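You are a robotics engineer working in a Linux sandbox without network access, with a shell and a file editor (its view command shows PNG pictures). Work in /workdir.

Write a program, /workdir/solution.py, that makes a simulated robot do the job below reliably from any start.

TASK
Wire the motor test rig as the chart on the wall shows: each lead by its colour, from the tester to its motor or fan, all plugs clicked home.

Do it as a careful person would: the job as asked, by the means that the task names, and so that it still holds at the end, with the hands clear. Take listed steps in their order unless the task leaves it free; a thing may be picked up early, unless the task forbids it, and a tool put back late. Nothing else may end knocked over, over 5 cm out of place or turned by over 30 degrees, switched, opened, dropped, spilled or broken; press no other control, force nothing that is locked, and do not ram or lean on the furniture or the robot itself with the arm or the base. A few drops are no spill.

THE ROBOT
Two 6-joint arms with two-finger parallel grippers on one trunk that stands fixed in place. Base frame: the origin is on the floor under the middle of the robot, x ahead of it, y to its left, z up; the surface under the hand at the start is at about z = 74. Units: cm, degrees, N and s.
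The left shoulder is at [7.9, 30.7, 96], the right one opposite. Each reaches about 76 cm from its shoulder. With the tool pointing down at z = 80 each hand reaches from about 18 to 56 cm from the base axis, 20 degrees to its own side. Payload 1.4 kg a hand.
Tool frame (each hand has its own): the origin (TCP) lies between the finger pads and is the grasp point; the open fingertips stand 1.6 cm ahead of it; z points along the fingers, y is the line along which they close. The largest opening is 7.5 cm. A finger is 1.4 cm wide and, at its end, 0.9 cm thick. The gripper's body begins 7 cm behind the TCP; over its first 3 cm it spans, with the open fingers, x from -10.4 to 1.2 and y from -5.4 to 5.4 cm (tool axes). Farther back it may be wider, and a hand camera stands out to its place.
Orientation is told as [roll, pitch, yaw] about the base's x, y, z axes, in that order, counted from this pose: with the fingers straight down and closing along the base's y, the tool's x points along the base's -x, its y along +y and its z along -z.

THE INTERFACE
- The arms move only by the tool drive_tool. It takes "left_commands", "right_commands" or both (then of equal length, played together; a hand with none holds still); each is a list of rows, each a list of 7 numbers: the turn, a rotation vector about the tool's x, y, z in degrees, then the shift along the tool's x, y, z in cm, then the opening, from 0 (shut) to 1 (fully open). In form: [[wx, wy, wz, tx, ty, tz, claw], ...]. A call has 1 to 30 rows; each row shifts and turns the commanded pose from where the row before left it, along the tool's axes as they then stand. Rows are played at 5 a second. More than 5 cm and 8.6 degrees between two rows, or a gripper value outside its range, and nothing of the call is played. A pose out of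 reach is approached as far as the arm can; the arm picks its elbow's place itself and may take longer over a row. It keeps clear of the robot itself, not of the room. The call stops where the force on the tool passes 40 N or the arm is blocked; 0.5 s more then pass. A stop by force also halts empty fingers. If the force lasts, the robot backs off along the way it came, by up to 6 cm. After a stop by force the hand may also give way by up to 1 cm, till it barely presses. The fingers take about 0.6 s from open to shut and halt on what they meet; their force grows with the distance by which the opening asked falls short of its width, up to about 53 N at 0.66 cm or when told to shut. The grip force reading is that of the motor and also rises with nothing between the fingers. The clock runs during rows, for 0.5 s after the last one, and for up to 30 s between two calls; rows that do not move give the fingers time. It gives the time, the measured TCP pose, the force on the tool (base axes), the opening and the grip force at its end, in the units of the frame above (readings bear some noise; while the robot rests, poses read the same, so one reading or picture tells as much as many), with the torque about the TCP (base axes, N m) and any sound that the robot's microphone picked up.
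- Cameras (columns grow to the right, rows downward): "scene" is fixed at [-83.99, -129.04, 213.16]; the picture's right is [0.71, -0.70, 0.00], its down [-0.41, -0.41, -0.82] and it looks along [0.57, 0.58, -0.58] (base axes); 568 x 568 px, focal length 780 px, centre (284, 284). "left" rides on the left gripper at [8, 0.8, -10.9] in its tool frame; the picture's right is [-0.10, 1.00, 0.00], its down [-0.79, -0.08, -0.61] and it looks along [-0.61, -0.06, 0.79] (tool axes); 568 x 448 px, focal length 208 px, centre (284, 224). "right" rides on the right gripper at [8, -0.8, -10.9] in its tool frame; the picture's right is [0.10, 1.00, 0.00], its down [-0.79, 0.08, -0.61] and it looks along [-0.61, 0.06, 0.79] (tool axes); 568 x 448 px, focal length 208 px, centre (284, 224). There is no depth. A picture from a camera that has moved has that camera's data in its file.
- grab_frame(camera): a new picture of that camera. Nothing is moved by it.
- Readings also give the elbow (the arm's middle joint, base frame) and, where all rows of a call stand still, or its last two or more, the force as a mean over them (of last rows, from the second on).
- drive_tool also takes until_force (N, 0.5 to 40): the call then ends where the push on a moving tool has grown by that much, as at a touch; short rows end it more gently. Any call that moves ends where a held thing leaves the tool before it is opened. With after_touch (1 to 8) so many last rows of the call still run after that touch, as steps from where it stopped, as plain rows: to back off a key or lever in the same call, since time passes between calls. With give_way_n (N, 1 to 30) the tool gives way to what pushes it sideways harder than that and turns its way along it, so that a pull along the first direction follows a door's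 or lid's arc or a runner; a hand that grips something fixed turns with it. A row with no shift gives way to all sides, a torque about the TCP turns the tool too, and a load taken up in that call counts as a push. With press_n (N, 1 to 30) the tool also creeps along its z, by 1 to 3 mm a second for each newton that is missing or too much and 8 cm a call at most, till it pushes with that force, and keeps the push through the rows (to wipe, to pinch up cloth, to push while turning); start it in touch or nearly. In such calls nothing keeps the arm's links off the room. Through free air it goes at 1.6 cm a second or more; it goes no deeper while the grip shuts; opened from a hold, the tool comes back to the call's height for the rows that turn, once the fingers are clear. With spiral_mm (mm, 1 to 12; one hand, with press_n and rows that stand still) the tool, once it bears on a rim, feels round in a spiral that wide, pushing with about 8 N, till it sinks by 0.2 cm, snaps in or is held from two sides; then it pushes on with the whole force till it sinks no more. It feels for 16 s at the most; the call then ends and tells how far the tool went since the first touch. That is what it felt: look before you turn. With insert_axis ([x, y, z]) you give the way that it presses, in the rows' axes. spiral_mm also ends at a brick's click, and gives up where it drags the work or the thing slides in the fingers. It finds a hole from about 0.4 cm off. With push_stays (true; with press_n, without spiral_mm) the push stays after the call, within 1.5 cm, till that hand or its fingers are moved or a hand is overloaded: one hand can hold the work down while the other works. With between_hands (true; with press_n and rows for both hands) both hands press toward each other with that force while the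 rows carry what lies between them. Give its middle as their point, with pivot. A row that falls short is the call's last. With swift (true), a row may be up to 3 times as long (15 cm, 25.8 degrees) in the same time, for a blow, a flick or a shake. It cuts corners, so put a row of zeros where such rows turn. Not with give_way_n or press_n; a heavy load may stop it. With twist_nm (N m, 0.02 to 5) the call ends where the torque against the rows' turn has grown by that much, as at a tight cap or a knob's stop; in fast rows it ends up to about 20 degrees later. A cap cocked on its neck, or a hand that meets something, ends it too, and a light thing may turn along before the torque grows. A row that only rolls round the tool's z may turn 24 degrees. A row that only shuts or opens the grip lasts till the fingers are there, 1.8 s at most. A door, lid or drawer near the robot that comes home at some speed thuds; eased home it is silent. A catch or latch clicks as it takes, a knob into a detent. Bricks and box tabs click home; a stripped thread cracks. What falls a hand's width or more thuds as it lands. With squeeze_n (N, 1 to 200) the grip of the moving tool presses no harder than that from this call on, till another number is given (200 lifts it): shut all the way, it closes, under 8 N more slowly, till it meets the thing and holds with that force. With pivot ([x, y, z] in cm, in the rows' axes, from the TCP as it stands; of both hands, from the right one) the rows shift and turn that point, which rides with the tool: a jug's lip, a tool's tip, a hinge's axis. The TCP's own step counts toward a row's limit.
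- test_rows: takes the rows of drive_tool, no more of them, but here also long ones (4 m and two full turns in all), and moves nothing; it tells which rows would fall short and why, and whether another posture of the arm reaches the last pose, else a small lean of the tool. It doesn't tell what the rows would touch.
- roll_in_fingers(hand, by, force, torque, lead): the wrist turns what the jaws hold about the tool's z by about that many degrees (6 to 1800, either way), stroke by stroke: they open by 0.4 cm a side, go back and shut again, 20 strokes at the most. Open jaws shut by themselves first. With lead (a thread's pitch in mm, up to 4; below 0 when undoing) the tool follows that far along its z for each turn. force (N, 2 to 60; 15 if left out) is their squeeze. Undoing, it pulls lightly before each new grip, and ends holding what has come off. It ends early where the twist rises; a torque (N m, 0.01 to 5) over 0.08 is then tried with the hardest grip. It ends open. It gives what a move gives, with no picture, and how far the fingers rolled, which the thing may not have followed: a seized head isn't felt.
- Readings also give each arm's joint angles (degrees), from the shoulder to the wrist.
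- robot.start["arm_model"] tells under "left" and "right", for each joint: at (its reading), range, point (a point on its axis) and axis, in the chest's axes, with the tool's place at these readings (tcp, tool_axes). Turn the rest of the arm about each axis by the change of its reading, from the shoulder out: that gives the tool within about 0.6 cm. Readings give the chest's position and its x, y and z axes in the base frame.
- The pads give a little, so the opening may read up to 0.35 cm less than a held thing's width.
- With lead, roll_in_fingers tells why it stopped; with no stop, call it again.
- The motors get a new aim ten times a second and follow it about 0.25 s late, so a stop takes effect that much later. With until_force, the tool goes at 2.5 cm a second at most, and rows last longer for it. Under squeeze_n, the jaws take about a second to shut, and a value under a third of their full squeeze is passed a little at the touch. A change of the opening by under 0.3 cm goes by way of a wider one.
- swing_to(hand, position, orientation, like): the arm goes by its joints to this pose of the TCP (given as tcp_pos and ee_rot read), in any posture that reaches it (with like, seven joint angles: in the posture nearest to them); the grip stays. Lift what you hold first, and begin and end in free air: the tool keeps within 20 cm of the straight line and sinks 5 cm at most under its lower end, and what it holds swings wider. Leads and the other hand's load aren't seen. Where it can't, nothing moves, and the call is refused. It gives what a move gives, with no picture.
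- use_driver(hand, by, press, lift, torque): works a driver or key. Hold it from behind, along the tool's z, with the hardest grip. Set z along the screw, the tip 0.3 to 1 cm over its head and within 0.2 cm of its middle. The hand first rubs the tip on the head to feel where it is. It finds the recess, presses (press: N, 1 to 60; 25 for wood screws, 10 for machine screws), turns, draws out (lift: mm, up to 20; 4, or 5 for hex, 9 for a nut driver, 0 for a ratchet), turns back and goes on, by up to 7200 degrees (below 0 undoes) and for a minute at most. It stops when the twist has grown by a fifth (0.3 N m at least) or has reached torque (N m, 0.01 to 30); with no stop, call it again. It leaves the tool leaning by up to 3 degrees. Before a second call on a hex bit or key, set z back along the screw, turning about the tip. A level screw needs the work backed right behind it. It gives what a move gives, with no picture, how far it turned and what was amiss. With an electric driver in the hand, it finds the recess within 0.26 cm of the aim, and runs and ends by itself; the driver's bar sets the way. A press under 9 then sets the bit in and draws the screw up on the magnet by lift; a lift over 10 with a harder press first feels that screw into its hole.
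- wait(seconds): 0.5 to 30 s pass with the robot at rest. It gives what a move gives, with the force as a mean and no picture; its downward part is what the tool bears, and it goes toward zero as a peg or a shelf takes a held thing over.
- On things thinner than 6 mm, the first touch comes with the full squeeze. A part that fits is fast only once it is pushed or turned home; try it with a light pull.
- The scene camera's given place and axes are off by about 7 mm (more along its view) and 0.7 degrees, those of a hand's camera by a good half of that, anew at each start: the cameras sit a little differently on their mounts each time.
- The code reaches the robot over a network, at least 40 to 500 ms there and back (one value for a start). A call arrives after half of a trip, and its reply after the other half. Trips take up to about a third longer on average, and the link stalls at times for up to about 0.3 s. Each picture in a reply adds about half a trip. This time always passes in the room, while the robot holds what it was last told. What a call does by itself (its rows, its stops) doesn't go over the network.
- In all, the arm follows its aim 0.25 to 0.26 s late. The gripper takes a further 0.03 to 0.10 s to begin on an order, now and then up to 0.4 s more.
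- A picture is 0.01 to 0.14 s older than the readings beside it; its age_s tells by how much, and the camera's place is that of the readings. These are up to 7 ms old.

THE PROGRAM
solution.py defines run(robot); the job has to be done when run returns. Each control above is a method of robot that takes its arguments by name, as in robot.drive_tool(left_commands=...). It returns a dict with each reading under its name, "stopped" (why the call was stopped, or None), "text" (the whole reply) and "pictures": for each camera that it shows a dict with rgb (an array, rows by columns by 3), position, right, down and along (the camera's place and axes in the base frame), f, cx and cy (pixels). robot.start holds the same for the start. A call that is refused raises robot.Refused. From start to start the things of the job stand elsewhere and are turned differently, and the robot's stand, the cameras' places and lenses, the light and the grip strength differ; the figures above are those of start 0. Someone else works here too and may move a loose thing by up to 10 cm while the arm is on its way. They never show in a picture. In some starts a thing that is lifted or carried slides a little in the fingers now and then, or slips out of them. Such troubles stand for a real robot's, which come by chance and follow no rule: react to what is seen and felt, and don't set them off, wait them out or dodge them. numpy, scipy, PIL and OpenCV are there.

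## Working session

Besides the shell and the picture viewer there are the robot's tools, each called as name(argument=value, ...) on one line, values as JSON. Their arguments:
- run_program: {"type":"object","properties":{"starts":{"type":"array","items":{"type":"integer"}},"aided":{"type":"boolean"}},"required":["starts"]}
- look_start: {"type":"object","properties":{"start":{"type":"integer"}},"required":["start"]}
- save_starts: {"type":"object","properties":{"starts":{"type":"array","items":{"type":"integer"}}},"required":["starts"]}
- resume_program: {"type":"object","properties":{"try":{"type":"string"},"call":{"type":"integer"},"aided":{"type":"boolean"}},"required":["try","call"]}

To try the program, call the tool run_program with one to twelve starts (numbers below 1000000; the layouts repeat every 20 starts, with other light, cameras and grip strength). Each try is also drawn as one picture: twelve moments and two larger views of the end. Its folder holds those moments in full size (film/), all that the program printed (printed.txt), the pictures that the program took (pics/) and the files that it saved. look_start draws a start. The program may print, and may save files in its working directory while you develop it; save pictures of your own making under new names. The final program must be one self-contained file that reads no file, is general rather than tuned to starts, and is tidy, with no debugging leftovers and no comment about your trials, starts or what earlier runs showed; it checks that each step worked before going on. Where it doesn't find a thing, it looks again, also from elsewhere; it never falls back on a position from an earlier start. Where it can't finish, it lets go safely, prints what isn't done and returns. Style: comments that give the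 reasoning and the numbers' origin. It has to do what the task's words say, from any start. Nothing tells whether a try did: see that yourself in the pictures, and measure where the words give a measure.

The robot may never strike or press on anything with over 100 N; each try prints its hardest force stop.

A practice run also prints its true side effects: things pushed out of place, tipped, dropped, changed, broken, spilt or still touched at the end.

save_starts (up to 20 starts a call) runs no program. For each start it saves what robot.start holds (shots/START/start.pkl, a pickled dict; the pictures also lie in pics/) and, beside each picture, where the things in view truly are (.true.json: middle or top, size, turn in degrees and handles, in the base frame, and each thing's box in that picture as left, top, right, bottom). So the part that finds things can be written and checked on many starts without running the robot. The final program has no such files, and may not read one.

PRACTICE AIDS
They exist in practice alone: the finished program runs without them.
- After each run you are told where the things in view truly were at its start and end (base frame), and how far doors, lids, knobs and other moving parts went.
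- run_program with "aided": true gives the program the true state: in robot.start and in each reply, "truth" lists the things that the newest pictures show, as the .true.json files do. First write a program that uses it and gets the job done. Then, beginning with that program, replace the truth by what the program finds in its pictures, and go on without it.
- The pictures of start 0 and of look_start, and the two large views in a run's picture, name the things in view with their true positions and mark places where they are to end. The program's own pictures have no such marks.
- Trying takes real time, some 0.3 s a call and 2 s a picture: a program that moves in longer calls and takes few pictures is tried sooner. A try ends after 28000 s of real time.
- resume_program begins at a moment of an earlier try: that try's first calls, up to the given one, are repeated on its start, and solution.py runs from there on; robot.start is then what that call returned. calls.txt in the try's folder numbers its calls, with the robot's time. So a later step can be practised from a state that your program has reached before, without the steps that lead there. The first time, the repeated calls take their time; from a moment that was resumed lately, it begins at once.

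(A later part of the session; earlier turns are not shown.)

View /workdir/view/a.png

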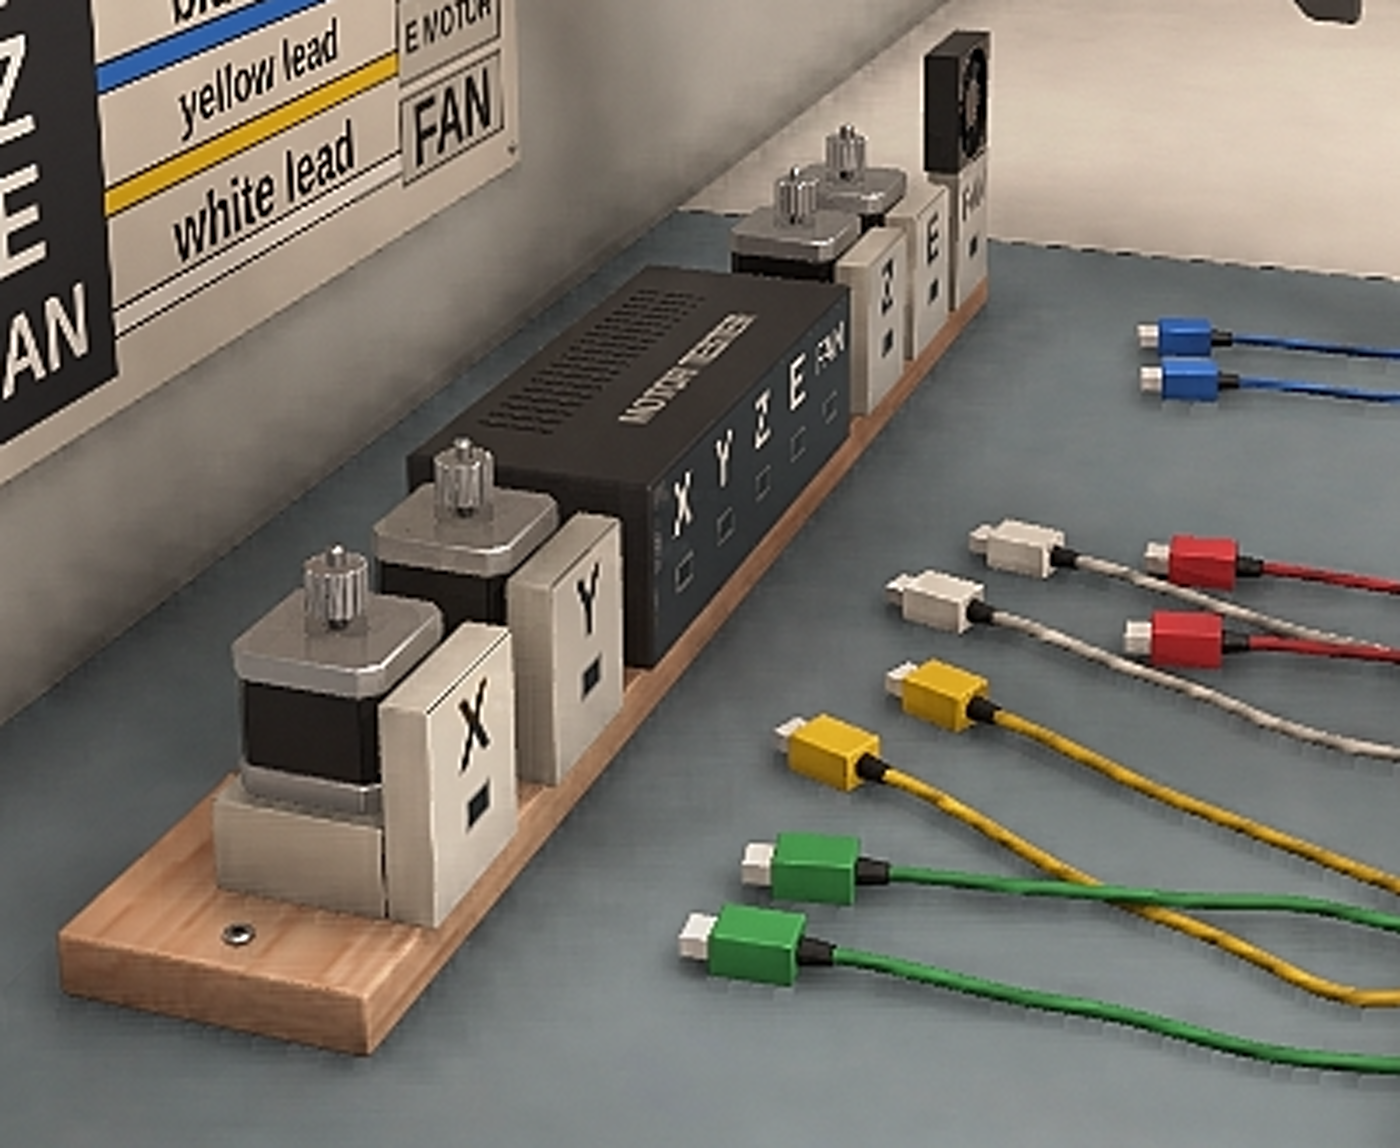

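```bash
cd /workdir; cat > lib0.py <<'E'
import numpy as np, time, pickle, os
from scipy.spatial.transform import Rotation as Rot
R0=np.diag([-1.,1,-1])
def rpy(r,p,y): return Rot.from_euler('xyz',[r,p,y],degrees=True).as_matrix()@R0
def torpy(R): return Rot.from_matrix(R@R0).as_euler('xyz',degrees=True)
class Arm:
    def __init__(s,robot,side):
        s.robot=robot; s.side=side; s.r=robot.start
        s.cp,s.cR=s.p.copy(),s.R.copy(); s.claw=1.0
    @property
    def p(s): return np.array(s.r[s.side+'_tcp_pos'],float)
    @property
    def R(s): return rpy(*s.r[s.side+'_ee_rot'])
    def rows(s,p,R,step=3.0,turn=6.0,n=None):
        p=np.array(p,float)
        w=Rot.from_matrix(s.cR.T@R).as_rotvec()
        n=n or int(max(1,np.ceil(np.linalg.norm(p-s.cp)/step),np.ceil(np.degrees(np.linalg.norm(w))/turn)))
        d=(p-s.cp)/n; out=[]
        for i in range(n):
            out.append([*np.degrees(w/n),*(s.cR.T@d),s.claw])
            s.cR=s.cR@Rot.from_rotvec(w/n).as_matrix(); s.cp=s.cp+d
        return [[float(v) for v in r] for r in out]
    def drive(s,rows,**kw):
        s.r=s.robot.drive_tool(**{s.side+'_commands':rows},**kw)
        return s.r
    def go(s,p,R,**kw):
        k={a:kw.pop(a) for a in ('step','turn','n') if a in kw}
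        r=s.drive(s.rows(p,R,**k),**kw); s.show(); return r
    def show(s,tag=''):
        r=s.r
        print(tag,'t',r['t'],'cmd',s.cp.round(2),torpy(s.cR).round(1),'err',(s.p-s.cp).round(2),np.degrees(Rot.from_matrix(s.R@s.cR.T).as_rotvec()).round(1),'F',r[s.side+'_wrist_force'],'w',r[s.side+'_width'],r['stopped'],list(r.get('pictures',{})))
E
cat lib0.py > solution.py; cat >> solution.py <<'E'
def run(robot):
    print(os.getcwd(),os.listdir('.'))
    log=[]
    a=Arm(robot,'right')
    t=time.time()
    r=a.go([35,-15,92],rpy(0,-30,0)); print(r['text']); print(time.time()-t); print(r.keys())
    for p,o in [([44,-22,82],(0,-30,0)),([44,-14,82],(0,-30,0)),([44,-5,82],(0,-30,0)),([44,3,82],(0,-30,0)),([44,10,82],(0,-30,0)),([40,0,90],(0,-30,0)),([40,-10,90],(0,-10,0)),([42,-10,84],(0,-40,0))]:
        r=a.go(p,rpy(*o))
        t=time.time()
        g=robot.grab_frame(camera='right'); print(time.time()-t, g.keys())
        log.append((r,g))
    print(g['text'])
    g=robot.grab_frame(camera='scene');log.append((r,g))
    for i in range(6):
        a.go(a.cp+[0,0.1,0],a.cR)
    for i in range(6):
        a.go(a.cp+[0,0,0.1],a.cR)
    for i in range(6):
        a.go(a.cp+[0,0,-0.1],a.cR)
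    pickle.dump(log,open('log.pkl','wb'))
E
```

```text
(no output)
```

run_program(starts=[1], aided=true)

```text
start 1: the program ran to its end; ended at 28 s after 36 calls; force stops 0; side effects: none; picture: runs/003_start1/film.png
truly, at the start (base frame, cm): red lead middle [28.4, -16.9, 74.3]; red plug middle [35.8, -8.8, 74.6], turned -57.0 degrees; red plug middle [38.7, -13.2, 74.6], turned -57.0 degrees; green lead middle [33.8, 22.2, 74.4]; green plug middle [42.7, 28.9, 74.6], turned -63.0 degrees; green plug middle [44.1, 24.6, 74.6], turned -66.0 degrees; blue lead middle [35.1, -15.3, 74.5]; blue plug middle [45.2, -11.8, 74.6], turned -84.0 degrees; blue plug middle [45.7, -16.9, 74.6], turned -84.0 degrees; yellow lead middle [34.4, 16.2, 74.4]; yellow plug middle [44.9, 19.4, 74.6], turned -84.0 degrees; yellow plug middle [45.3, 14.3, 74.6], turned -87.0 degrees; white lead middle [31.6, -5.4, 74.3]; white plug middle [38.6, 3.0, 74.6], turned -54.0 degrees; white plug middle [41.7, -1.2, 74.6], turned -54.0 degrees
truly, at the end (base frame, cm): red lead middle [28.4, -16.9, 74.3]; red plug middle [35.8, -8.8, 74.6], turned -57.0 degrees; red plug middle [38.7, -13.2, 74.6], turned -57.0 degrees; green lead middle [33.8, 22.2, 74.4]; green plug middle [42.7, 28.9, 74.6], turned -63.0 degrees; green plug middle [44.1, 24.6, 74.6], turned -66.0 degrees; blue lead middle [35.1, -15.3, 74.5]; blue plug middle [45.2, -11.8, 74.6], turned -84.0 degrees; blue plug middle [45.7, -16.9, 74.6], turned -84.0 degrees; yellow lead middle [34.4, 16.2, 74.4]; yellow plug middle [44.9, 19.4, 74.6], turned -84.0 degrees; yellow plug middle [45.3, 14.3, 74.6], turned -87.0 degrees; white lead middle [31.6, -5.4, 74.3]; white plug middle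 [38.6, 3.0, 74.6], turned -54.0 degrees; white plug middle [41.7, -1.2, 74.6], turned -54.0 degrees
F [3.1, 1.9, 0.7] w 7.49 None []
1.2579758167266846 dict_keys(['stopped', 'text', 'taken', 'truth', 'pictures'])
 t 13.7 cmd [ 42. -10.  84.] [ -0. -40.   0.] err [ 0.01 -0.07  0.04] [ 0.   0.4 -0.2] F [1.7, 1.4, -0.2] w 7.49 None []
1.17201828956604 dict_keys(['stopped', 'text', 'taken', 'truth', 'pictures'])
taken
 t 14.8 cmd [42.  -9.9 84. ] [ -0. -40.   0.] err [-0.01 -0.06  0.04] [ 0.   0.4 -0.1] F [-2.5, -0.8, 0.6] w 7.49 None []
 t 15.5 cmd [42.  -9.8 84. ] [ -0. -40.   0.] err [ 0.03 -0.05  0.07] [0.  0.3 0. ] F [-1.6, -0.5, 0.6] w 7.49 None []
 t 16.3 cmd [42.  -9.7 84. ] [ -0. -40.   0.] err [0.05 0.01 0.14] [-0.   0.2  0.1] F [-1.9, -2.9, 0.5] w 7.49 None []
 t 17.1 cmd [42.  -9.6 84. ] [ -0. -40.   0.] err [ 0.01 -0.04  0.14] [-0.   0.2  0.1] F [0.6, 0.3, 0.8] w 7.49 None []
 t 17.9 cmd [42.  -9.5 84. ] [ -0. -40.   0.] err [ 0.05 -0.05  0.12] [-0.1  0.3  0. ] F [0.5, -0.1, 0.1] w 7.49 None []
 t 18.6 cmd [42.  -9.4 84. ] [ -0. -40.   0.] err [ 0.04 -0.15  0.12] [-0.1  0.3  0.1] F [-1.1, -1.2, 0.9] w 7.49 None []
 t 19.5 cmd [42.  -9.4 84.1] [ -0. -40.   0.] err [-0.05 -0.1   0.07] [-0.2  0.4  0.1] F [1.0, -0.7, -1.0] w 7.49 None []
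 t 20.3 cmd [42.  -9.4 84.2] [ -0. -40.   0.] err [-0.05 -0.1  -0.03] [-0.2  0.4  0.1] F [0.1, -0.1, -0.2] w 7.49 None []
 t 21.0 cmd [42.  -9.4 84.3] [ -0. -40.   0.] err [ 0.   -0.01  0.01] [-0.1  0.3  0.1] F [-0.2, -0.7, -0.9] w 7.49 None []
 t 21.8 cmd [42.  -9.4 84.4] [ -0. -40.   0.] err [ 0.   -0.03  0.03] [-0.1  0.3  0. ] F [0.5, 0.0, -1.5] w 7.49 None []
 t 22.6 cmd [42.  -9.4 84.5] [ -0. -40.   0.] err [ 0.02 -0.01 -0.04] [-0.1  0.3  0.1] F [0.2, -1.5, -1.4] w 7.49 None []
 t 23.4 cmd [42.  -9.4 84.6] [ -0. -40.   0.] err [ 0.01 -0.02  0.02] [-0.1  0.3  0. ] F [-1.8, -1.8, -0.2] w 7.49 None []
 t 24.2 cmd [42.  -9.4 84.5] [ -0. -40.   0.] err [ 0.03 -0.05  0.1 ] [-0.1  0.3  0. ] F [0.4, 0.0, -0.6] w 7.49 None []
 t 24.9 cmd [42.  -9.4 84.4] [ -0. -40.   0.] err [ 0.   -0.06  0.11] [-0.1  0.3  0. ] F [-0.4, -0.3, 0.6] w 7.49 None []
 t 25.7 cmd [42.  -9.4 84.3] [ -0. -40.   0.] err [-0.01 -0.03  0.17] [-0.1  0.4  0.1] F [0.4, 0.2, 1.6] w 7.49 None []
 t 26.5 cmd [42.  -9.4 84.2] [ -0. -40.   0.] err [-0.03 -0.02  0.13] [-0.2  0.4  0.1] F [0.6, 0.4, 0.3] w 7.49 None []
 t 27.3 cmd [42.  -9.4 84.1] [ -0. -40.   0.] err [-0.08 -0.01  0.17] [-0.1  0.4  0.1] F [0.1, -1.3, 1.3] w 7.49 None []
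 t 28.0 cmd [42.  -9.4 84. ] [ -0. -40.   0.] err [ 0.03 -0.04  0.15] [-0.1  0.4  0. ] F [-0.2, -0.3, 0.9] w 7.49 None []
```

```bash
cd /workdir; ls -R runs/003_start1 | head -60; head -50 runs/003_start1/printed.txt; head -8 runs/003_start1/calls.txt | cut -c1-200
```

```text
runs/003_start1:
calls.txt
film
film.png
log.pkl
pics
printed.txt
solution.py

runs/003_start1/film:
00_0s.png
01_6s.png
02_6s.png
03_12s.png
04_12s.png
05_14s.png
06_14s.png
07_20s.png
08_20s.png
09_25s.png
10_25s.png
11_28s.png

runs/003_start1/pics:
000_left.json
000_left.png
000_right.json
000_right.png
000_scene.json
000_scene.png
003_right.json
003_right.png
005_right.json
005_right.png
008_right.json
008_right.png
010_right.json
010_right.png
012_right.json
012_right.png
014_right.json
014_right.png
017_right.json
017_right.png
019_right.json
019_right.png
020_scene.json
020_scene.png
/workdir/runs/003_start1 ['.link', 'solution.py', 'printed.txt', 'pics']
 t 1.7 cmd [ 35. -15.  92.] [  0. -30.   0.] err [ 0.02  0.11 -0.01] [0.2 0.2 0.1] F [1.8, 2.4, 1.5] w 7.49 None []
t: 1.7
left_tcp_pos: [25.8, 46.12, 102.93]
left_ee_rot: [0.6, 0.1, 0.3]
left_wrist_force: [1.0, 0.7, -0.6]
left_ft_torque: [0.01, 0.0, 0.01]
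left_width: 7.51
left_grasp_force: 0.0
left_joint angles: [-33.4, 4.8, 0.0, 88.4, 86.6, 90.6, -33.1]
left_elbow: [9.24, 32.09, 122.69]
right_tcp_pos: [35.02, -14.89, 91.99]
right_ee_rot: [0.2, -29.8, 0.0]
right_wrist_force: [1.8, 2.4, 1.5]
right_ft_torque: [-0.01, 0.07, -0.02]
right_width: 7.49
right_grasp_force: 0.0
right_joint angles: [31.5, -1.3, 0.0, 121.5, 33.7, 104.9, 28.0]
right_elbow: [7.23, -29.33, 122.68]
right joints allow a turn about the tool's z of: [90.0, -150.0]
chest position: [-0.01, -0.01, 96.0]
chest axes: [[1.0, 0.0, 0.0], [0.0, 1.0, 0.0], [0.0, 0.0, 1.0]]
1.161318302154541
dict_keys(['stopped', 'text', 't', 'left_tcp_pos', 'left_ee_rot', 'left_wrist_force', 'left_ft_torque', 'left_width', 'left_grasp_force', 'left_joint angles', 'left_elbow', 'right_tcp_pos', 'right_ee_rot', 'right_wrist_force', 'right_ft_torque', 'right_width', 'right_grasp_force', 'right_joint angles', 'right_elbow', "right joints allow a turn about the tool's z of", 'chest position', 'chest axes', 'truth', 'pictures'])
 t 3.5 cmd [ 44. -22.  82.] [ -0. -30.   0.] err [-0.04 -0.17  0.16] [-0.1  0.1 -0.2] F [-1.2, -0.7, 2.3] w 7.49 None []
1.7743868827819824 dict_keys(['stopped', 'text', 'taken', 'truth', 'pictures'])
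 t 4.8 cmd [ 44. -14.  82.] [ -0. -30.   0.] err [0.05 0.02 0.03] [ 0.  -0.1  0.1] F [-2.0, -1.0, 0.1] w 7.49 None []
1.0987029075622559 dict_keys(['stopped', 'text', 'taken', 'truth', 'pictures'])
 t 6.1 cmd [44. -5. 82.] [ -0. -30.   0.] err [-0.03 -0.01  0.15] [0.  0.  0.1] F [-3.9, -2.7, -0.7] w 7.49 None []
1.2968404293060303 dict_keys(['stopped', 'text', 'taken', 'truth', 'pictures'])
 t 7.4 cmd [44.  3. 82.] [ -0. -30.   0.] err [ 0.   -0.07  0.12] [0.1 0.  0.1] F [-2.5, -3.3, -0.1] w 7.49 None []
1.024322271347046 dict_keys(['stopped', 'text', 'taken', 'truth', 'pictures'])
 t 8.7 cmd [44. 10. 82.] [ -0. -30.   0.] err [ 0.   -0.1   0.17] [0.  0.  0.1] F [-3.8, -5.9, -0.1] w 7.49 None []
1.0560731887817383 dict_keys(['stopped', 'text', 'taken', 'truth', 'pictures'])
 t 10.4 cmd [40.  0. 90.] [ -0. -30.   0.] err [ 0.03 -0.04  0.  ] [-0.  -0.2 -0.2] F [3.4, 3.2, 0.4] w 7.49 None []
1.1130380630493164 dict_keys(['stopped', 'text', 'taken', 'truth', 'pictures'])
 t 11.9 cmd [ 40. -10.  90.] [  0. -10.   0.] err [-0.06 -0.06  0.08] [-0.2 -0.4 -0. ] F [3.1, 1.9, 0.7] w 7.49 None []
1.2579758167266846 dict_keys(['stopped', 'text', 'taken', 'truth', 'pictures'])
 t 13.7 cmd [ 42. -10.  84.] [ -0. -40.   0.] err [ 0.01 -0.07  0.04] [ 0.   0.4 -0.2] F [1.7, 1.4, -0.2] w 7.49 None []
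1.17201828956604 dict_keys(['stopped', 'text', 'taken', 'truth', 'pictures'])
taken
 t 14.8 cmd [42.  -9.9 84. ] [ -0. -40.   0.] err [-0.01 -0.06  0.04] [ 0.   0.4 -0.1] F [-2.5, -0.8, 0.6] w 7.49 None []
 t 15.5 cmd [42.  -9.8 84. ] [ -0. -40.   0.] err [ 0.03 -0.05  0.07] [0.  0.3 0. ] F [-1.6, -0.5, 0.6] w 7.49 None []
 t 16.3 cmd [42.  -9.7 84. ] [ -0. -40.   0.] err [0.05 0.01 0.14] [-0.   0.2  0.1] F [-1.9, -2.9, 0.5] w 7.49 None []
 t 17.1 cmd [42.  -9.6 84. ] [ -0. -40.   0.] err [ 0.01 -0.04  0.14] [-0.   0.2  0.1] F [0.6, 0.3, 0.8] w 7.49 None []
 t 17.9 cmd [42.  -9.5 84. ] [ -0. -40.   0.] err [ 0.05 -0.05  0.12] [-0.1  0.3  0. ] F [0.5, -0.1, 0.1] w 7.49 None []
 t 18.6 cmd [42.  -9.4 84. ] [ -0. -40.   0.] err [ 0.04 -0.15  0.12] [-0.1  0.3  0.1] F [-1.1, -1.2, 0.9] w 7.49 None []
 t 19.5 cmd [42.  -9.4 84.1] [ -0. -40.   0.] err [-0.05 -0.1   0.07] [-0.2  0.4  0.1] F [1.0, -0.7, -1.0] w 7.49 None []
 t 20.3 cmd [42.  -9.4 84.2] [ -0. -40.   0.] err [-0.05 -0.1  -0.03] [-0.2  0.4  0.1] F [0.1, -0.1, -0.2] w 7.49 None []
 t 21.0 cmd [42.  -9.4 84.3] [ -0. -40.   0.] err [ 0.   -0.01  0.01] [-0.1  0.3  0.1] F [-0.2, -0.7, -0.9] w 7.49 None []
1 1.7 s drive_tool
2 3.5 s drive_tool
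3 3.6 s grab_frame
4 4.8 s drive_tool
5 4.9 s grab_frame
6 6.1 s drive_tool
7 6.2 s grab_frame
8 7.4 s drive_tool
```

```bash
cd /workdir; cat > mont.py <<'E'
import sys,cv2,numpy as np
from PIL import Image
# usage: mont.py out cols scale crop(x0,y0,x1,y1|-) rot files...
out,cols,sc,crop,rot=sys.argv[1:6]; cols=int(cols); sc=float(sc)
ims=[]
for f in sys.argv[6:]:
    im=np.array(Image.open(f).convert('RGB'))
    if crop!='-':
        x0,y0,x1,y1=map(int,crop.split(',')); im=im[y0:y1,x0:x1]
    if rot=='1': im=im[::-1,::-1]
    im=cv2.resize(np.ascontiguousarray(im),None,fx=sc,fy=sc,interpolation=cv2.INTER_CUBIC if sc>1 else cv2.INTER_AREA)
    cv2.putText(im,f.split('/')[-1][:-4],(3,14),0,0.5,(255,255,0),1)
    ims.append(im)
h=max(i.shape[0] for i in ims); w=max(i.shape[1] for i in ims)
ims=[np.pad(i,((0,h-i.shape[0]),(0,w-i.shape[1]),(0,0))) for i in ims]
while len(ims)%cols: ims.append(np.zeros_like(ims[0]))
Image.fromarray(np.vstack([np.hstack(ims[i:i+cols]) for i in range(0,len(ims),cols)])).save(out)
E
P=runs/003_start1/pics; python3 mont.py view/a.png 3 1 - 1 $P/0{03,05,08,10,12,14,17,19}_right.png; python3 mont.py view/b.png 1 2 - 0 $P/020_scene.png
```

```text
(no output)
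```

View /workdir/view/a.png

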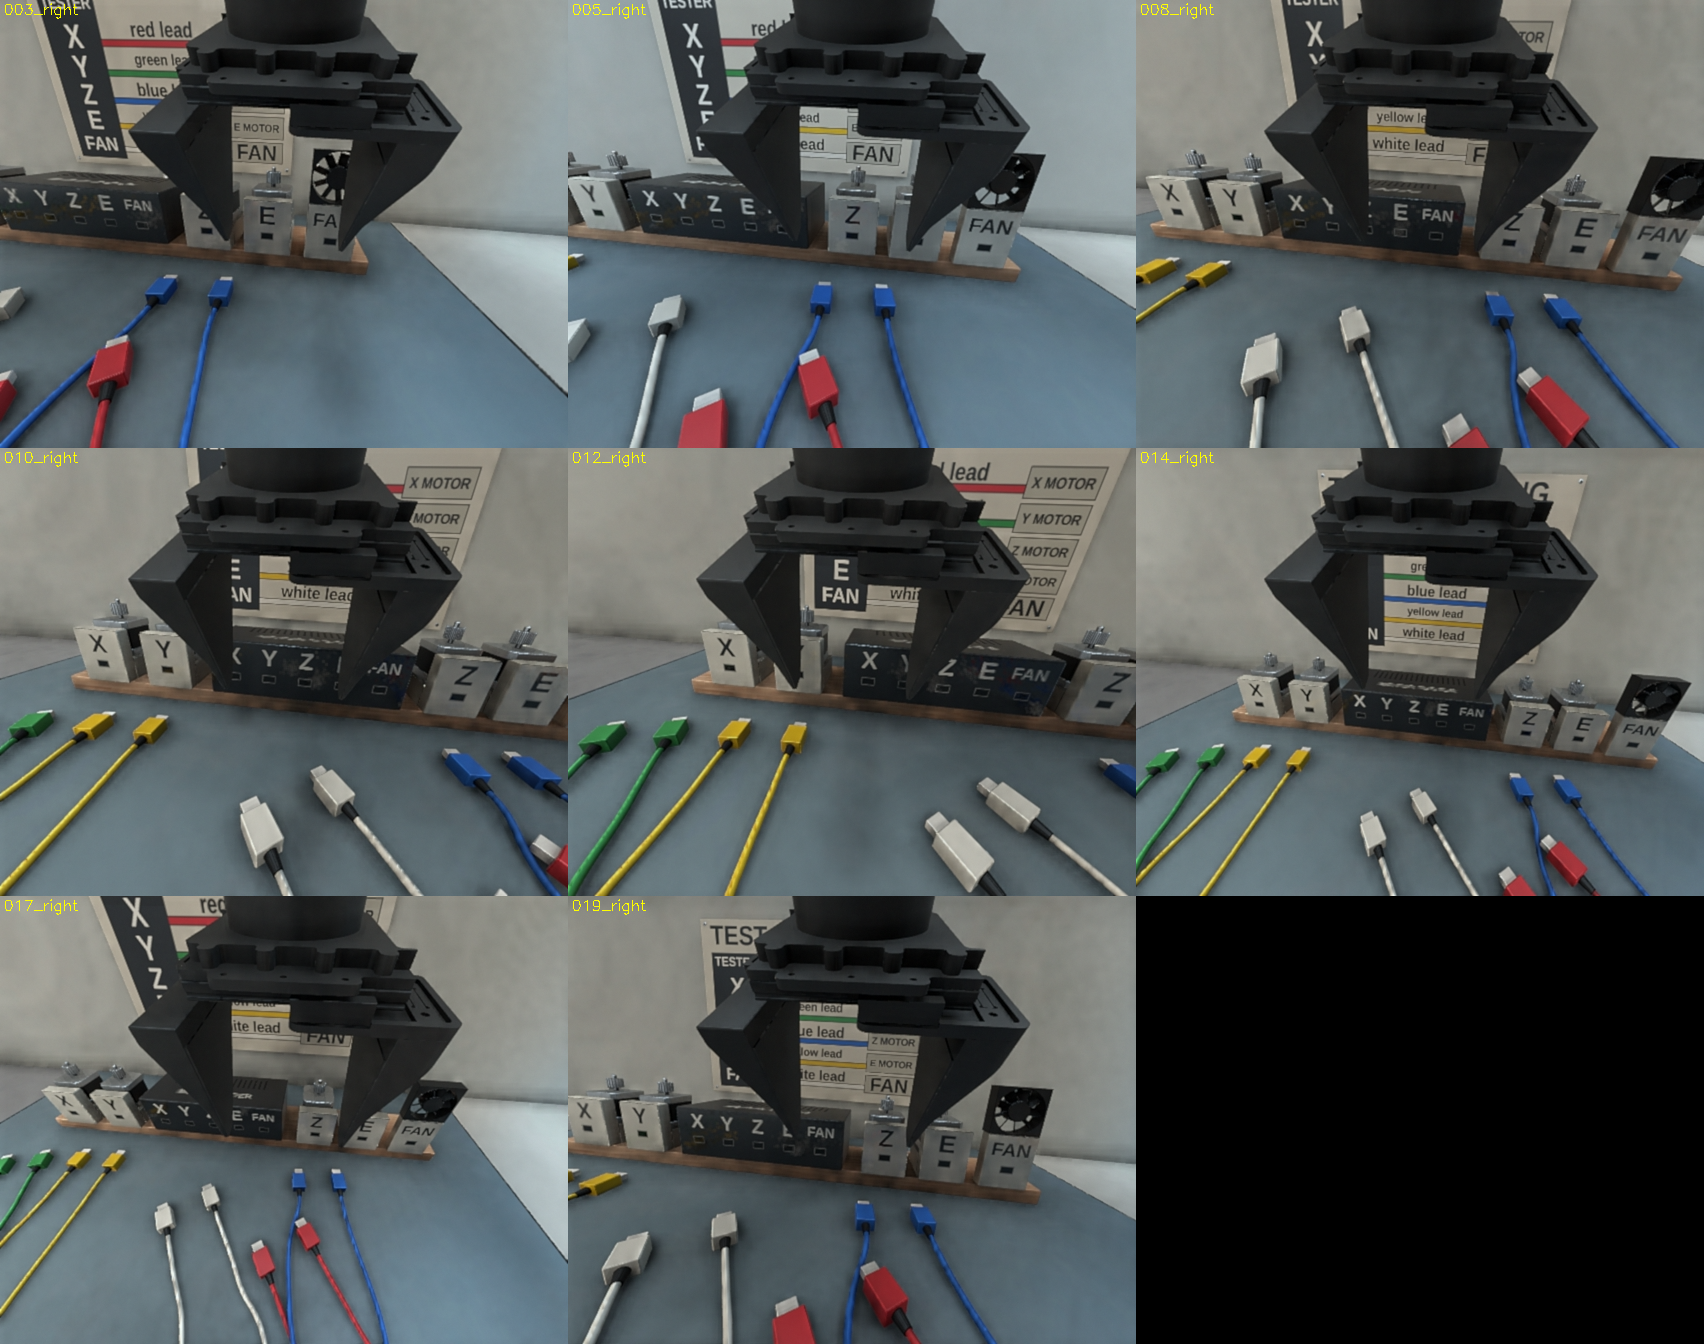

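View /workdir/view/b.png

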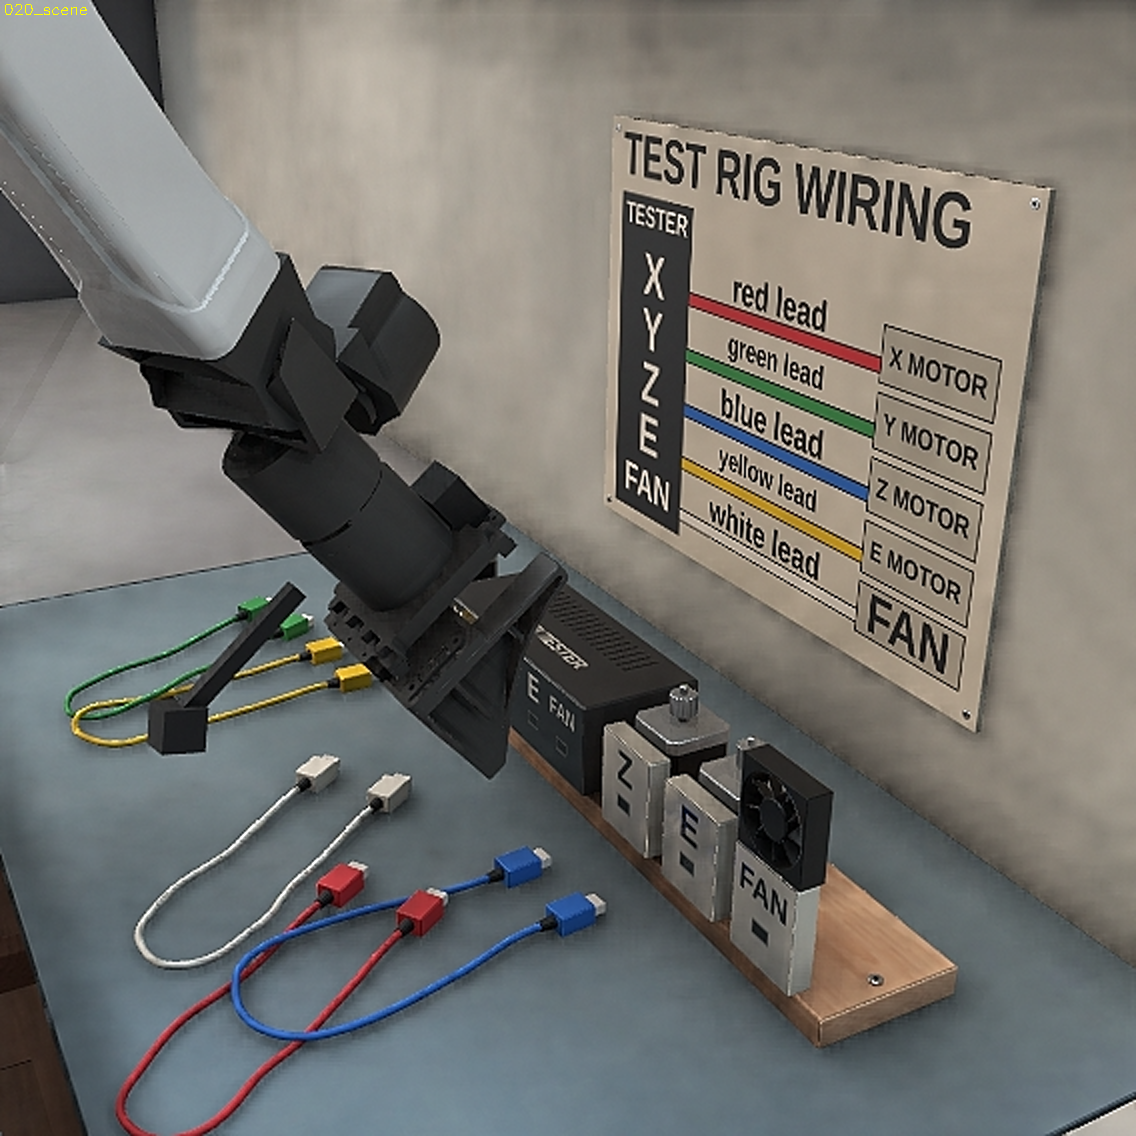

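```bash
cd /workdir; cat lib0.py > solution.py; cat >> solution.py <<'E'
def run(robot):
    log=[]
    for side,sg in (('right',1),('left',-1)):
        a=Arm(robot,side)
        def shot(tag=''):
            g=robot.grab_frame(camera=side)
            log.append(dict(side=side,r={k:v for k,v in a.r.items() if k!='pictures'},pic=g['pictures'][side],truth=g.get('truth'),tag=tag))
        home=a.cp.copy()
        a.go([36,-15*sg,95],rpy(0,-20,0)); shot()
        for c in (0.0,0.21,0.5,1.0):
            a.claw=c; a.drive([[0,0,0,0,0,0,c]]*4); shot('claw')
        for p,o in [([47,-28,82],(0,-40,0)),([47,-22,81],(0,-40,0)),([47,-16,81],(0,-40,0)),([47,-10,81],(0,-40,0)),([47,-4,81],(0,-40,0)),([47,2,81],(0,-40,0)),([47,8,81],(0,-40,0)),([47,14,81],(0,-40,0)),([46,20,81],(0,-40,0)),
                    ([47,6,87],(0,-45,0)),([47,-6,87],(0,-45,0)),([47,-18,87],(0,-45,0)),([42,-10,82],(0,-35,25)),([42,-10,82],(0,-35,-25)),([34,-10,82],(0,-30,0)),([34,-25,82],(0,-20,0)),([34,5,82],(0,-20,0)),([38,-10,90],(0,0,0))]:
            a.go([p[0],p[1]*sg,p[2]],rpy(o[0],o[1],o[2]*sg)); shot()
        a.go([30,-35*sg,100],rpy(0,0,0))
    pickle.dump(dict(log=log,start=robot.start),open('log.pkl','wb'))
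E
```

```text
(no output)
```

run_program(starts=[4,10], aided=true)

```text
start 4: the program ran to its end; ended at 80 s after 94 calls; force stops 0; side effects: none; picture: runs/004_start4/film.png
truly, at the start (base frame, cm): red lead middle [36.3, -16.4, 74.3]; red plug middle [45.4, -10.4, 74.6], turned -71.0 degrees; red plug middle [47.2, -15.2, 74.6], turned -70.0 degrees; green lead middle [35.2, 25.8, 74.4]; green plug middle [45.1, 30.3, 74.6], turned -80.0 degrees; green plug middle [46.1, 25.2, 74.6], turned -80.0 degrees; blue lead middle [27.7, -19.6, 74.4]; blue plug middle [38.3, -16.2, 74.6], turned -82.0 degrees; blue plug middle [38.3, -21.1, 74.6], turned -85.0 degrees; yellow lead middle [35.7, 17.9, 74.3]; yellow plug middle [46.2, 14.8, 74.6], turned -120.0 degrees; yellow plug middle [43.6, 10.3, 74.6], turned -120.0 degrees; white lead middle [34.8, 7.6, 74.3]; white plug middle [45.4, 5.0, 74.6], turned -117.0 degrees; white plug middle [43.0, 0.4, 74.6], turned -117.0 degrees
truly, at the end (base frame, cm): red lead middle [36.3, -16.4, 74.3]; red plug middle [45.4, -10.4, 74.6], turned -71.0 degrees; red plug middle [47.2, -15.2, 74.6], turned -70.0 degrees; green lead middle [35.2, 25.8, 74.4]; green plug middle [45.1, 30.3, 74.6], turned -80.0 degrees; green plug middle [46.1, 25.2, 74.6], turned -80.0 degrees; blue lead middle [27.7, -19.6, 74.4]; blue plug middle [38.3, -16.2, 74.6], turned -82.0 degrees; blue plug middle [38.3, -21.1, 74.6], turned -85.0 degrees; yellow lead middle [35.7, 17.9, 74.3]; yellow plug middle [46.2, 14.8, 74.6], turned -120.0 degrees; yellow plug middle [43.6, 10.3, 74.6], turned -120.0 degrees; white lead middle [34.8, 7.6, 74.3]; white plug middle [45.4, 5.0, 74.6], turned -117.0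 degrees; white plug middle [43.0, 0.4, 74.6], turned -117.0 degrees; folded orange t-shirt middle [19.0, -56.6, 77.1], turned -89.0 degrees
-0.03] [-0.2  0.  -0.2] F [-4.0, 0.2, -0.7] w 7.49 None []
 t 39.5 cmd [ 30. -35. 100.] [0. 0. 0.] err [  1.08 -13.74   0.05] [-0.4  0.2 -0.2] F [-3.5, 1.9, -2.5] w 7.49 None []
 t 40.9 cmd [36. 15. 95.] [  0. -20.  -0.] err [-0.01 -0.03 -0.08] [-0.3  0.3  0.1] F [0.2, -0.6, 1.9] w 7.51 None []
 t 50.2 cmd [47. 28. 82.] [  0. -40.  -0.] err [ 0.05  0.19 -0.02] [0.2 0.  0.3] F [-2.8, -0.8, 0.6] w 7.5 None []
 t 51.6 cmd [47. 22. 81.] [  0. -40.  -0.] err [-0.07  0.09 -0.02] [ 0.2  0.3 -0. ] F [2.0, 0.2, -1.6] w 7.5 None []
 t 52.7 cmd [47. 16. 81.] [  0. -40.  -0.] err [0.08 0.06 0.1 ] [ 0.1 -0.  -0. ] F [-2.7, 1.3, 0.5] w 7.5 None []
 t 53.8 cmd [47. 10. 81.] [  0. -40.  -0.] err [ 0.08 -0.03  0.04] [ 0.   0.  -0.2] F [-1.9, 2.2, 0.7] w 7.5 None []
 t 54.9 cmd [47.  4. 81.] [  0. -40.  -0.] err [ 0.08 -0.07  0.01] [ 0.   0.  -0.2] F [-2.9, 2.9, 0.3] w 7.5 None []
 t 56.0 cmd [47. -2. 81.] [  0. -40.  -0.] err [ 0.09  0.01 -0.04] [ 0.1  0.1 -0.1] F [-3.1, 4.5, 0.9] w 7.5 None []
 t 57.1 cmd [47. -8. 81.] [  0. -40.  -0.] err [0.08 0.02 0.  ] [ 0.   0.1 -0.2] F [-2.7, 4.3, 0.2] w 7.5 None []
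 t 58.3 cmd [ 47. -14.  81.] [  0. -40.  -0.] err [0.08 0.   0.04] [ 0.   0.1 -0.1] F [-4.4, 7.1, 1.1] w 7.5 None []
 t 59.4 cmd [ 46. -20.  81.] [  0. -40.  -0.] err [ 0.75  4.59 -0.03] [ 0.   0.1 -0.2] F [-0.9, 1.5, 1.4] w 7.5 None []
 t 61.3 cmd [47. -6. 87.] [  0. -45.  -0.] err [ 0.82  4.61 -0.21] [ 0.1  0.1 -0.1] F [3.6, -3.8, -0.5] w 7.5 None []
 t 62.9 cmd [47.  6. 87.] [  0. -45.  -0.] err [ 0.77  4.61 -0.16] [ 0.3 -0.   0.1] F [2.2, -2.2, -0.7] w 7.5 None []
 t 64.4 cmd [47. 18. 87.] [  0. -45.  -0.] err [ 0.71  4.67 -0.11] [0.2 0.1 0. ] F [-0.2, 0.3, -0.9] w 7.5 None []
 t 66.3 cmd [42. 10. 82.] [  0. -35. -25.] err [0.87 4.66 0.  ] [-0.1 -0.3  0.2] F [-2.6, 0.0, 0.7] w 7.5 None []
 t 68.8 cmd [42. 10. 82.] [ -0. -35.  25.] err [ 0.75  4.54 -0.01] [-0.1  0.2 -0.1] F [-1.3, 0.9, -0.6] w 7.5 None []
 t 70.5 cmd [34. 10. 82.] [  0. -30.   0.] err [ 0.76  4.75 -0.13] [0.2 0.1 0.1] F [1.9, -1.5, -1.6] w 7.5 None []
 t 72.2 cmd [34. 25. 82.] [ -0. -20.   0.] err [ 0.83  4.67 -0.04] [-0.1 -0.3  0.3] F [-1.5, -0.2, -1.0] w 7.5 None []
 t 74.9 cmd [34. -5. 82.] [ -0. -20.   0.] err [0.68 4.59 0.07] [-0.3 -0.1 -0.1] F [-1.1, 3.3, -0.4] w 7.5 None []
 t 76.9 cmd [38. 10. 90.] [0. 0. 0.] err [0.79 4.76 0.05] [ 0.  -0.1  0.2] F [-4.0, 0.0, -0.4] w 7.5 None []
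 t 79.6 cmd [ 30.  35. 100.] [ 0.  0. -0.] err [ 0.82  4.68 -0.15] [0.4 0.2 0.2] F [-0.6, 0.5, -1.2] w 7.5 None []

start 10: the program ran to its end; ended at 93 s after 94 calls; force stops 6, the hardest at 54 N; side effects: none; picture: runs/004_start10/film.png
truly, at the start (base frame, cm): red lead middle [26.6, -5.8, 74.4]; red plug middle [36.7, -10.1, 74.6], turned -125.0 degrees; red plug middle [33.5, -14.4, 74.6], turned -128.0 degrees; green lead middle [27.5, 23.1, 74.3]; green plug middle [38.4, 24.2, 74.6], turned -98.0 degrees; green plug middle [37.7, 19.1, 74.6], turned -98.0 degrees; blue lead middle [30.0, -18.4, 74.3]; blue plug middle [40.9, -15.5, 74.6], turned -103.0 degrees; blue plug middle [39.8, -20.6, 74.6], turned -103.0 degrees; yellow lead middle [26.9, 13.8, 74.3]; yellow plug middle [37.8, 14.7, 74.6], turned -99.0 degrees; yellow plug middle [37.0, 9.6, 74.6], turned -99.0 degrees; white lead middle [30.2, -5.6, 74.4]; white plug middle [39.5, 0.2, 74.6], turned -73.0 degrees; white plug middle [41.1, -4.8, 74.6], turned -71.0 degrees
truly, at the end (base frame, cm): red lead middle [26.6, -5.8, 74.4]; red plug middle [36.7, -10.1, 74.6], turned -125.0 degrees; red plug middle [33.5, -14.4, 74.6], turned -128.0 degrees; green lead middle [27.5, 23.1, 74.3]; green plug middle [38.4, 24.2, 74.6], turned -98.0 degrees; green plug middle [37.7, 19.1, 74.6], turned -98.0 degrees; blue lead middle [30.0, -18.4, 74.3]; blue plug middle [40.9, -15.5, 74.6], turned -103.0 degrees; blue plug middle [39.8, -20.6, 74.6], turned -103.0 degrees; yellow lead middle [26.9, 13.8, 74.3]; yellow plug middle [37.8, 14.7, 74.6], turned -99.0 degrees; yellow plug middle [37.0, 9.6, 74.6], turned -99.0 degrees; white lead middle [30.2, -5.6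, 74.4]; white plug middle [39.5, 0.2, 74.6], turned -73.0 degrees; white plug middle [41.1, -4.8, 74.6], turned -71.0 degrees; folded orange t-shirt middle [14.1, -56.6, 77.1], turned -89.0 degrees
 cmd [47. 10. 81.] [ -0. -40.   0.] err [-2.19 10.65  3.8 ] [27.9  2.4  8. ] F [-6.6, 21.4, 20.6] w 7.26 None []
 t 68.5 cmd [47.  4. 81.] [ -0. -40.   0.] err [-2.64 16.31  5.08] [44.5  2.4  9.2] F [1.2, -0.8, -1.6] w 7.51 stopped in row 2 (left hand): the arm was blocked (hand on something outside); the commanded pose is now the measured one []
 t 70.0 cmd [47. -2. 81.] [ -0. -40.   0.] err [-2.38 20.83  5.02] [59.   3.4  6.9] F [-6.6, 11.2, 18.7] w 7.34 None []
 t 72.0 cmd [47. -8. 81.] [ -0. -40.   0.] err [-1.91 25.33  6.25] [77.2  5.5  0.8] F [1.3, -3.8, -1.7] w 7.18 stopped in row 2 (left hand): the force on the tool passed its limit at 41 N (the readings are from after the stop); the commanded pose is now the measured one []
 t 73.6 cmd [ 47. -14.  81.] [ -0. -40.   0.] err [-1.51 30.56  6.96] [87.   2.1 -1.6] F [-0.6, 0.1, 3.3] w 7.41 stopped in row 2 (left hand): the force on the tool passed its limit at 54 N (the readings are from after the stop); the commanded pose is now the measured one []
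 t 75.4 cmd [ 46. -20.  81.] [ -0. -40.   0.] err [-0.24 36.05  6.95] [90.  -2.1 -2.2] F [1.7, -0.9, 3.5] w 7.09 stopped in row 3 (left hand): the force on the tool passed its limit at 52 N (the readings are from after the stop); the commanded pose is now the measured one []
 t 77.7 cmd [47. -6. 87.] [ -0. -45.   0.] err [-0.45 16.29 14.17] [89.   0.1 -2.9] F [2.5, -3.8, -1.5] w 7.5 None []
 t 79.6 cmd [47.  6. 87.] [ -0. -45.   0.] err [-0.12  4.37 26.21] [88.7 -0.4 -3.4] F [-1.8, 2.5, -0.8] w 7.5 None []
 t 80.9 cmd [47. 18. 87.] [ -0. -45.   0.] err [-0.05 -7.56 27.19] [88.7 -0.4 -3.4] F [-0.4, 0.5, -0.2] w 7.5 None []
 t 82.4 cmd [42. 10. 82.] [  0. -35. -25.] err [ 4.78  0.7  31.82] [ 84.5 -26.4   7.9] F [-1.7, 2.6, -1.2] w 7.5 None []
 t 83.8 cmd [42. 10. 82.] [ -0. -35.  25.] err [ 4.8   0.79 31.73] [ 88.3  10.6 -30.3] F [1.9, -2.2, 0.3] w 7.5 None []
 t 85.1 cmd [34. 10. 82.] [  0. -30.  -0.] err [12.59  0.95 31.95] [ 87.2 -11.8 -15.2] F [-0.9, -0.4, -0.4] w 7.5 None []
 t 86.4 cmd [34. 25. 82.] [  0. -20.  -0.] err [ 12.63 -13.93  32.96] [ 86.1 -19.7 -22.8] F [-0.5, -1.2, -0.7] w 7.5 None []
 t 89.5 cmd [34. -5. 82.] [  0. -20.  -0.] err [11.93 14.97  5.82] [ 87.8 -22.5 -22.1] F [-11.1, 8.4, 30.8] w 7.25 None []
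 t 90.9 cmd [38. 10. 90.] [-0.  0. -0.] err [ 8.11 -0.31 -1.66] [ 84.8 -36.2 -39.5] F [-8.5, 6.9, 18.9] w 7.35 None []
 t 92.4 cmd [ 30.  35. 100.] [0. 0. 0.] err [ 15.32 -25.22 -11.9 ] [ 82.1 -37.  -37.1] F [1.6, -1.4, 3.0] w 7.48 None []
```

```bash
cd /workdir; cut -c1-260 runs/004_start10/printed.txt | sed -n '1,4p;17,25p'; python3 - <<'E'
import pickle
L=pickle.load(open('runs/004_start4/log.pkl','rb'))['log']
for i in (13,14,15,22,23,36,37): 
    t=L[i]['r']['text']; s=L[i]['side']
    print(i,[l for l in t.split('\n') if not l.startswith(('left_','right_','chest','t:'))],L[i]['r'][s+'_joint angles'])
E
```

```text
 t 1.5 cmd [ 36. -15.  95.] [  0. -20.   0.] err [-0.03 -0.05 -0.07] [ 0.   0.2 -0.1] F [1.2, 1.4, 1.4] w 7.52 None []
 t 13.6 cmd [ 47. -28.  82.] [  0. -40.  -0.] err [-3.04  3.36  3.77] [ 0.7  5.2 -0.2] F [0.7, 2.8, 4.6] w 7.5 stopped in row 8 (right hand): the force on the tool passed its limit at 49 N (the readings are from after the stop); the commanded pose is now the m
 t 15.3 cmd [ 47. -22.  81.] [  0. -40.  -0.] err [-3.18  1.14  4.04] [-4.6  4.8 -3. ] F [-7.4, -6.2, 7.9] w 7.49 None []
 t 16.8 cmd [ 47. -16.  81.] [  0. -40.  -0.] err [-3.13  3.12  4.04] [ 0.1  4.8 -0.3] F [-3.0, -1.2, 0.2] w 7.49 None []
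 t 40.7 cmd [ 34. -25.  82.] [ -0. -20.  -0.] err [ -1.98 -20.67   4.9 ] [ 0.4  5.3 -0.2] F [-3.0, 1.8, 0.0] w 7.49 None []
 t 43.8 cmd [34.  5. 82.] [ -0. -20.  -0.] err [ -1.96 -20.79   5.11] [0.6 5.2 0.1] F [-0.8, -0.8, 0.0] w 7.49 None []
 t 46.1 cmd [ 38. -10.  90.] [0. 0. 0.] err [ -1.3  -20.94   4.8 ] [ 0.5  5.3 -0. ] F [-3.3, 0.1, -1.0] w 7.49 None []
 t 48.5 cmd [ 30. -35. 100.] [ 0.  0. -0.] err [ 2.91 -9.23  0.11] [ 0.5  5.1 -0.1] F [-1.6, 1.2, -1.7] w 7.49 None []
 t 50.2 cmd [36. 15. 95.] [ -0. -20.   0.] err [-0.05  0.11 -0.21] [-0.2 -0.   0.2] F [1.1, -0.9, 1.0] w 7.52 None []
 t 61.9 cmd [47. 28. 82.] [ -0. -40.   0.] err [-1.55 -1.95  1.88] [-0.3  2.9 -0.2] F [-0.3, 0.6, 0.5] w 7.5 stopped in row 8 (left hand): the force on the tool passed its limit at 40 N (the readings are from after the stop); the commanded pose is now the meas
 t 63.6 cmd [47. 22. 81.] [ -0. -40.   0.] err [-1.77  3.65  3.36] [7.5 2.9 2.5] F [-5.3, 1.1, 11.0] w 7.47 stopped in row 3 (left hand): the force on the tool passed its limit at 42 N (the readings are from after the stop); the commanded pose is now the measu
 t 65.2 cmd [47. 16. 81.] [ -0. -40.   0.] err [-2.08  8.24  3.96] [20.3  2.6  6.9] F [-10.8, 13.6, 26.6] w 7.31 None []
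 t 66.7 cmd [47. 10. 81.] [ -0. -40.   0.] err [-2.19 10.65  3.8 ] [27.9  2.4  8. ] F [-6.6, 21.4, 20.6] w 7.26 None []
13 ['right hand out of reach, approached as far as the arm can: row 1 (row 1: the arm would meet the other arm; short by 2.0 cm and 0.0 degrees)', "right joints allow a turn about the tool's z of: [80.0, 0.0]"] [47.1, 51.3, 0.0, 74.4, 24.6, 117.7, 39.4]
14 ["right joints allow a turn about the tool's z of: [90.0, -150.0]"] [33.9, 25.8, 0.0, 107.2, 7.5, 113.3, 25.6]
15 ["right joints allow a turn about the tool's z of: [100.0, -130.0]"] [17.4, 15.7, 0.0, 122.4, -1.7, 102.4, 12.7]
22 ["right joints allow a turn about the tool's z of: [110.0, -130.0]"] [9.8, 25.7, 0.0, 91.3, 63.0, 90.2, 9.9]
23 ["left joints allow a turn about the tool's z of: [150.0, -90.0]"] [27.6, 6.3, 0.0, 104.5, 51.5, 98.8, 26.5]
36 ['left hand out of reach, approached as far as the arm can: row 1 (row 1: the arm is stretched; short by 0.5 cm and 0.0 degrees)', "left joints allow a turn about the tool's z of: [0.0, 0.0]"] [53.6, 81.3, 0.0, 15.3, 57.0, 121.0, 46.0]
37 ["left joints allow a turn about the tool's z of: [150.0, -80.0]"] [43.4, 37.1, 0.0, 88.4, 18.6, 119.0, 33.7]
```

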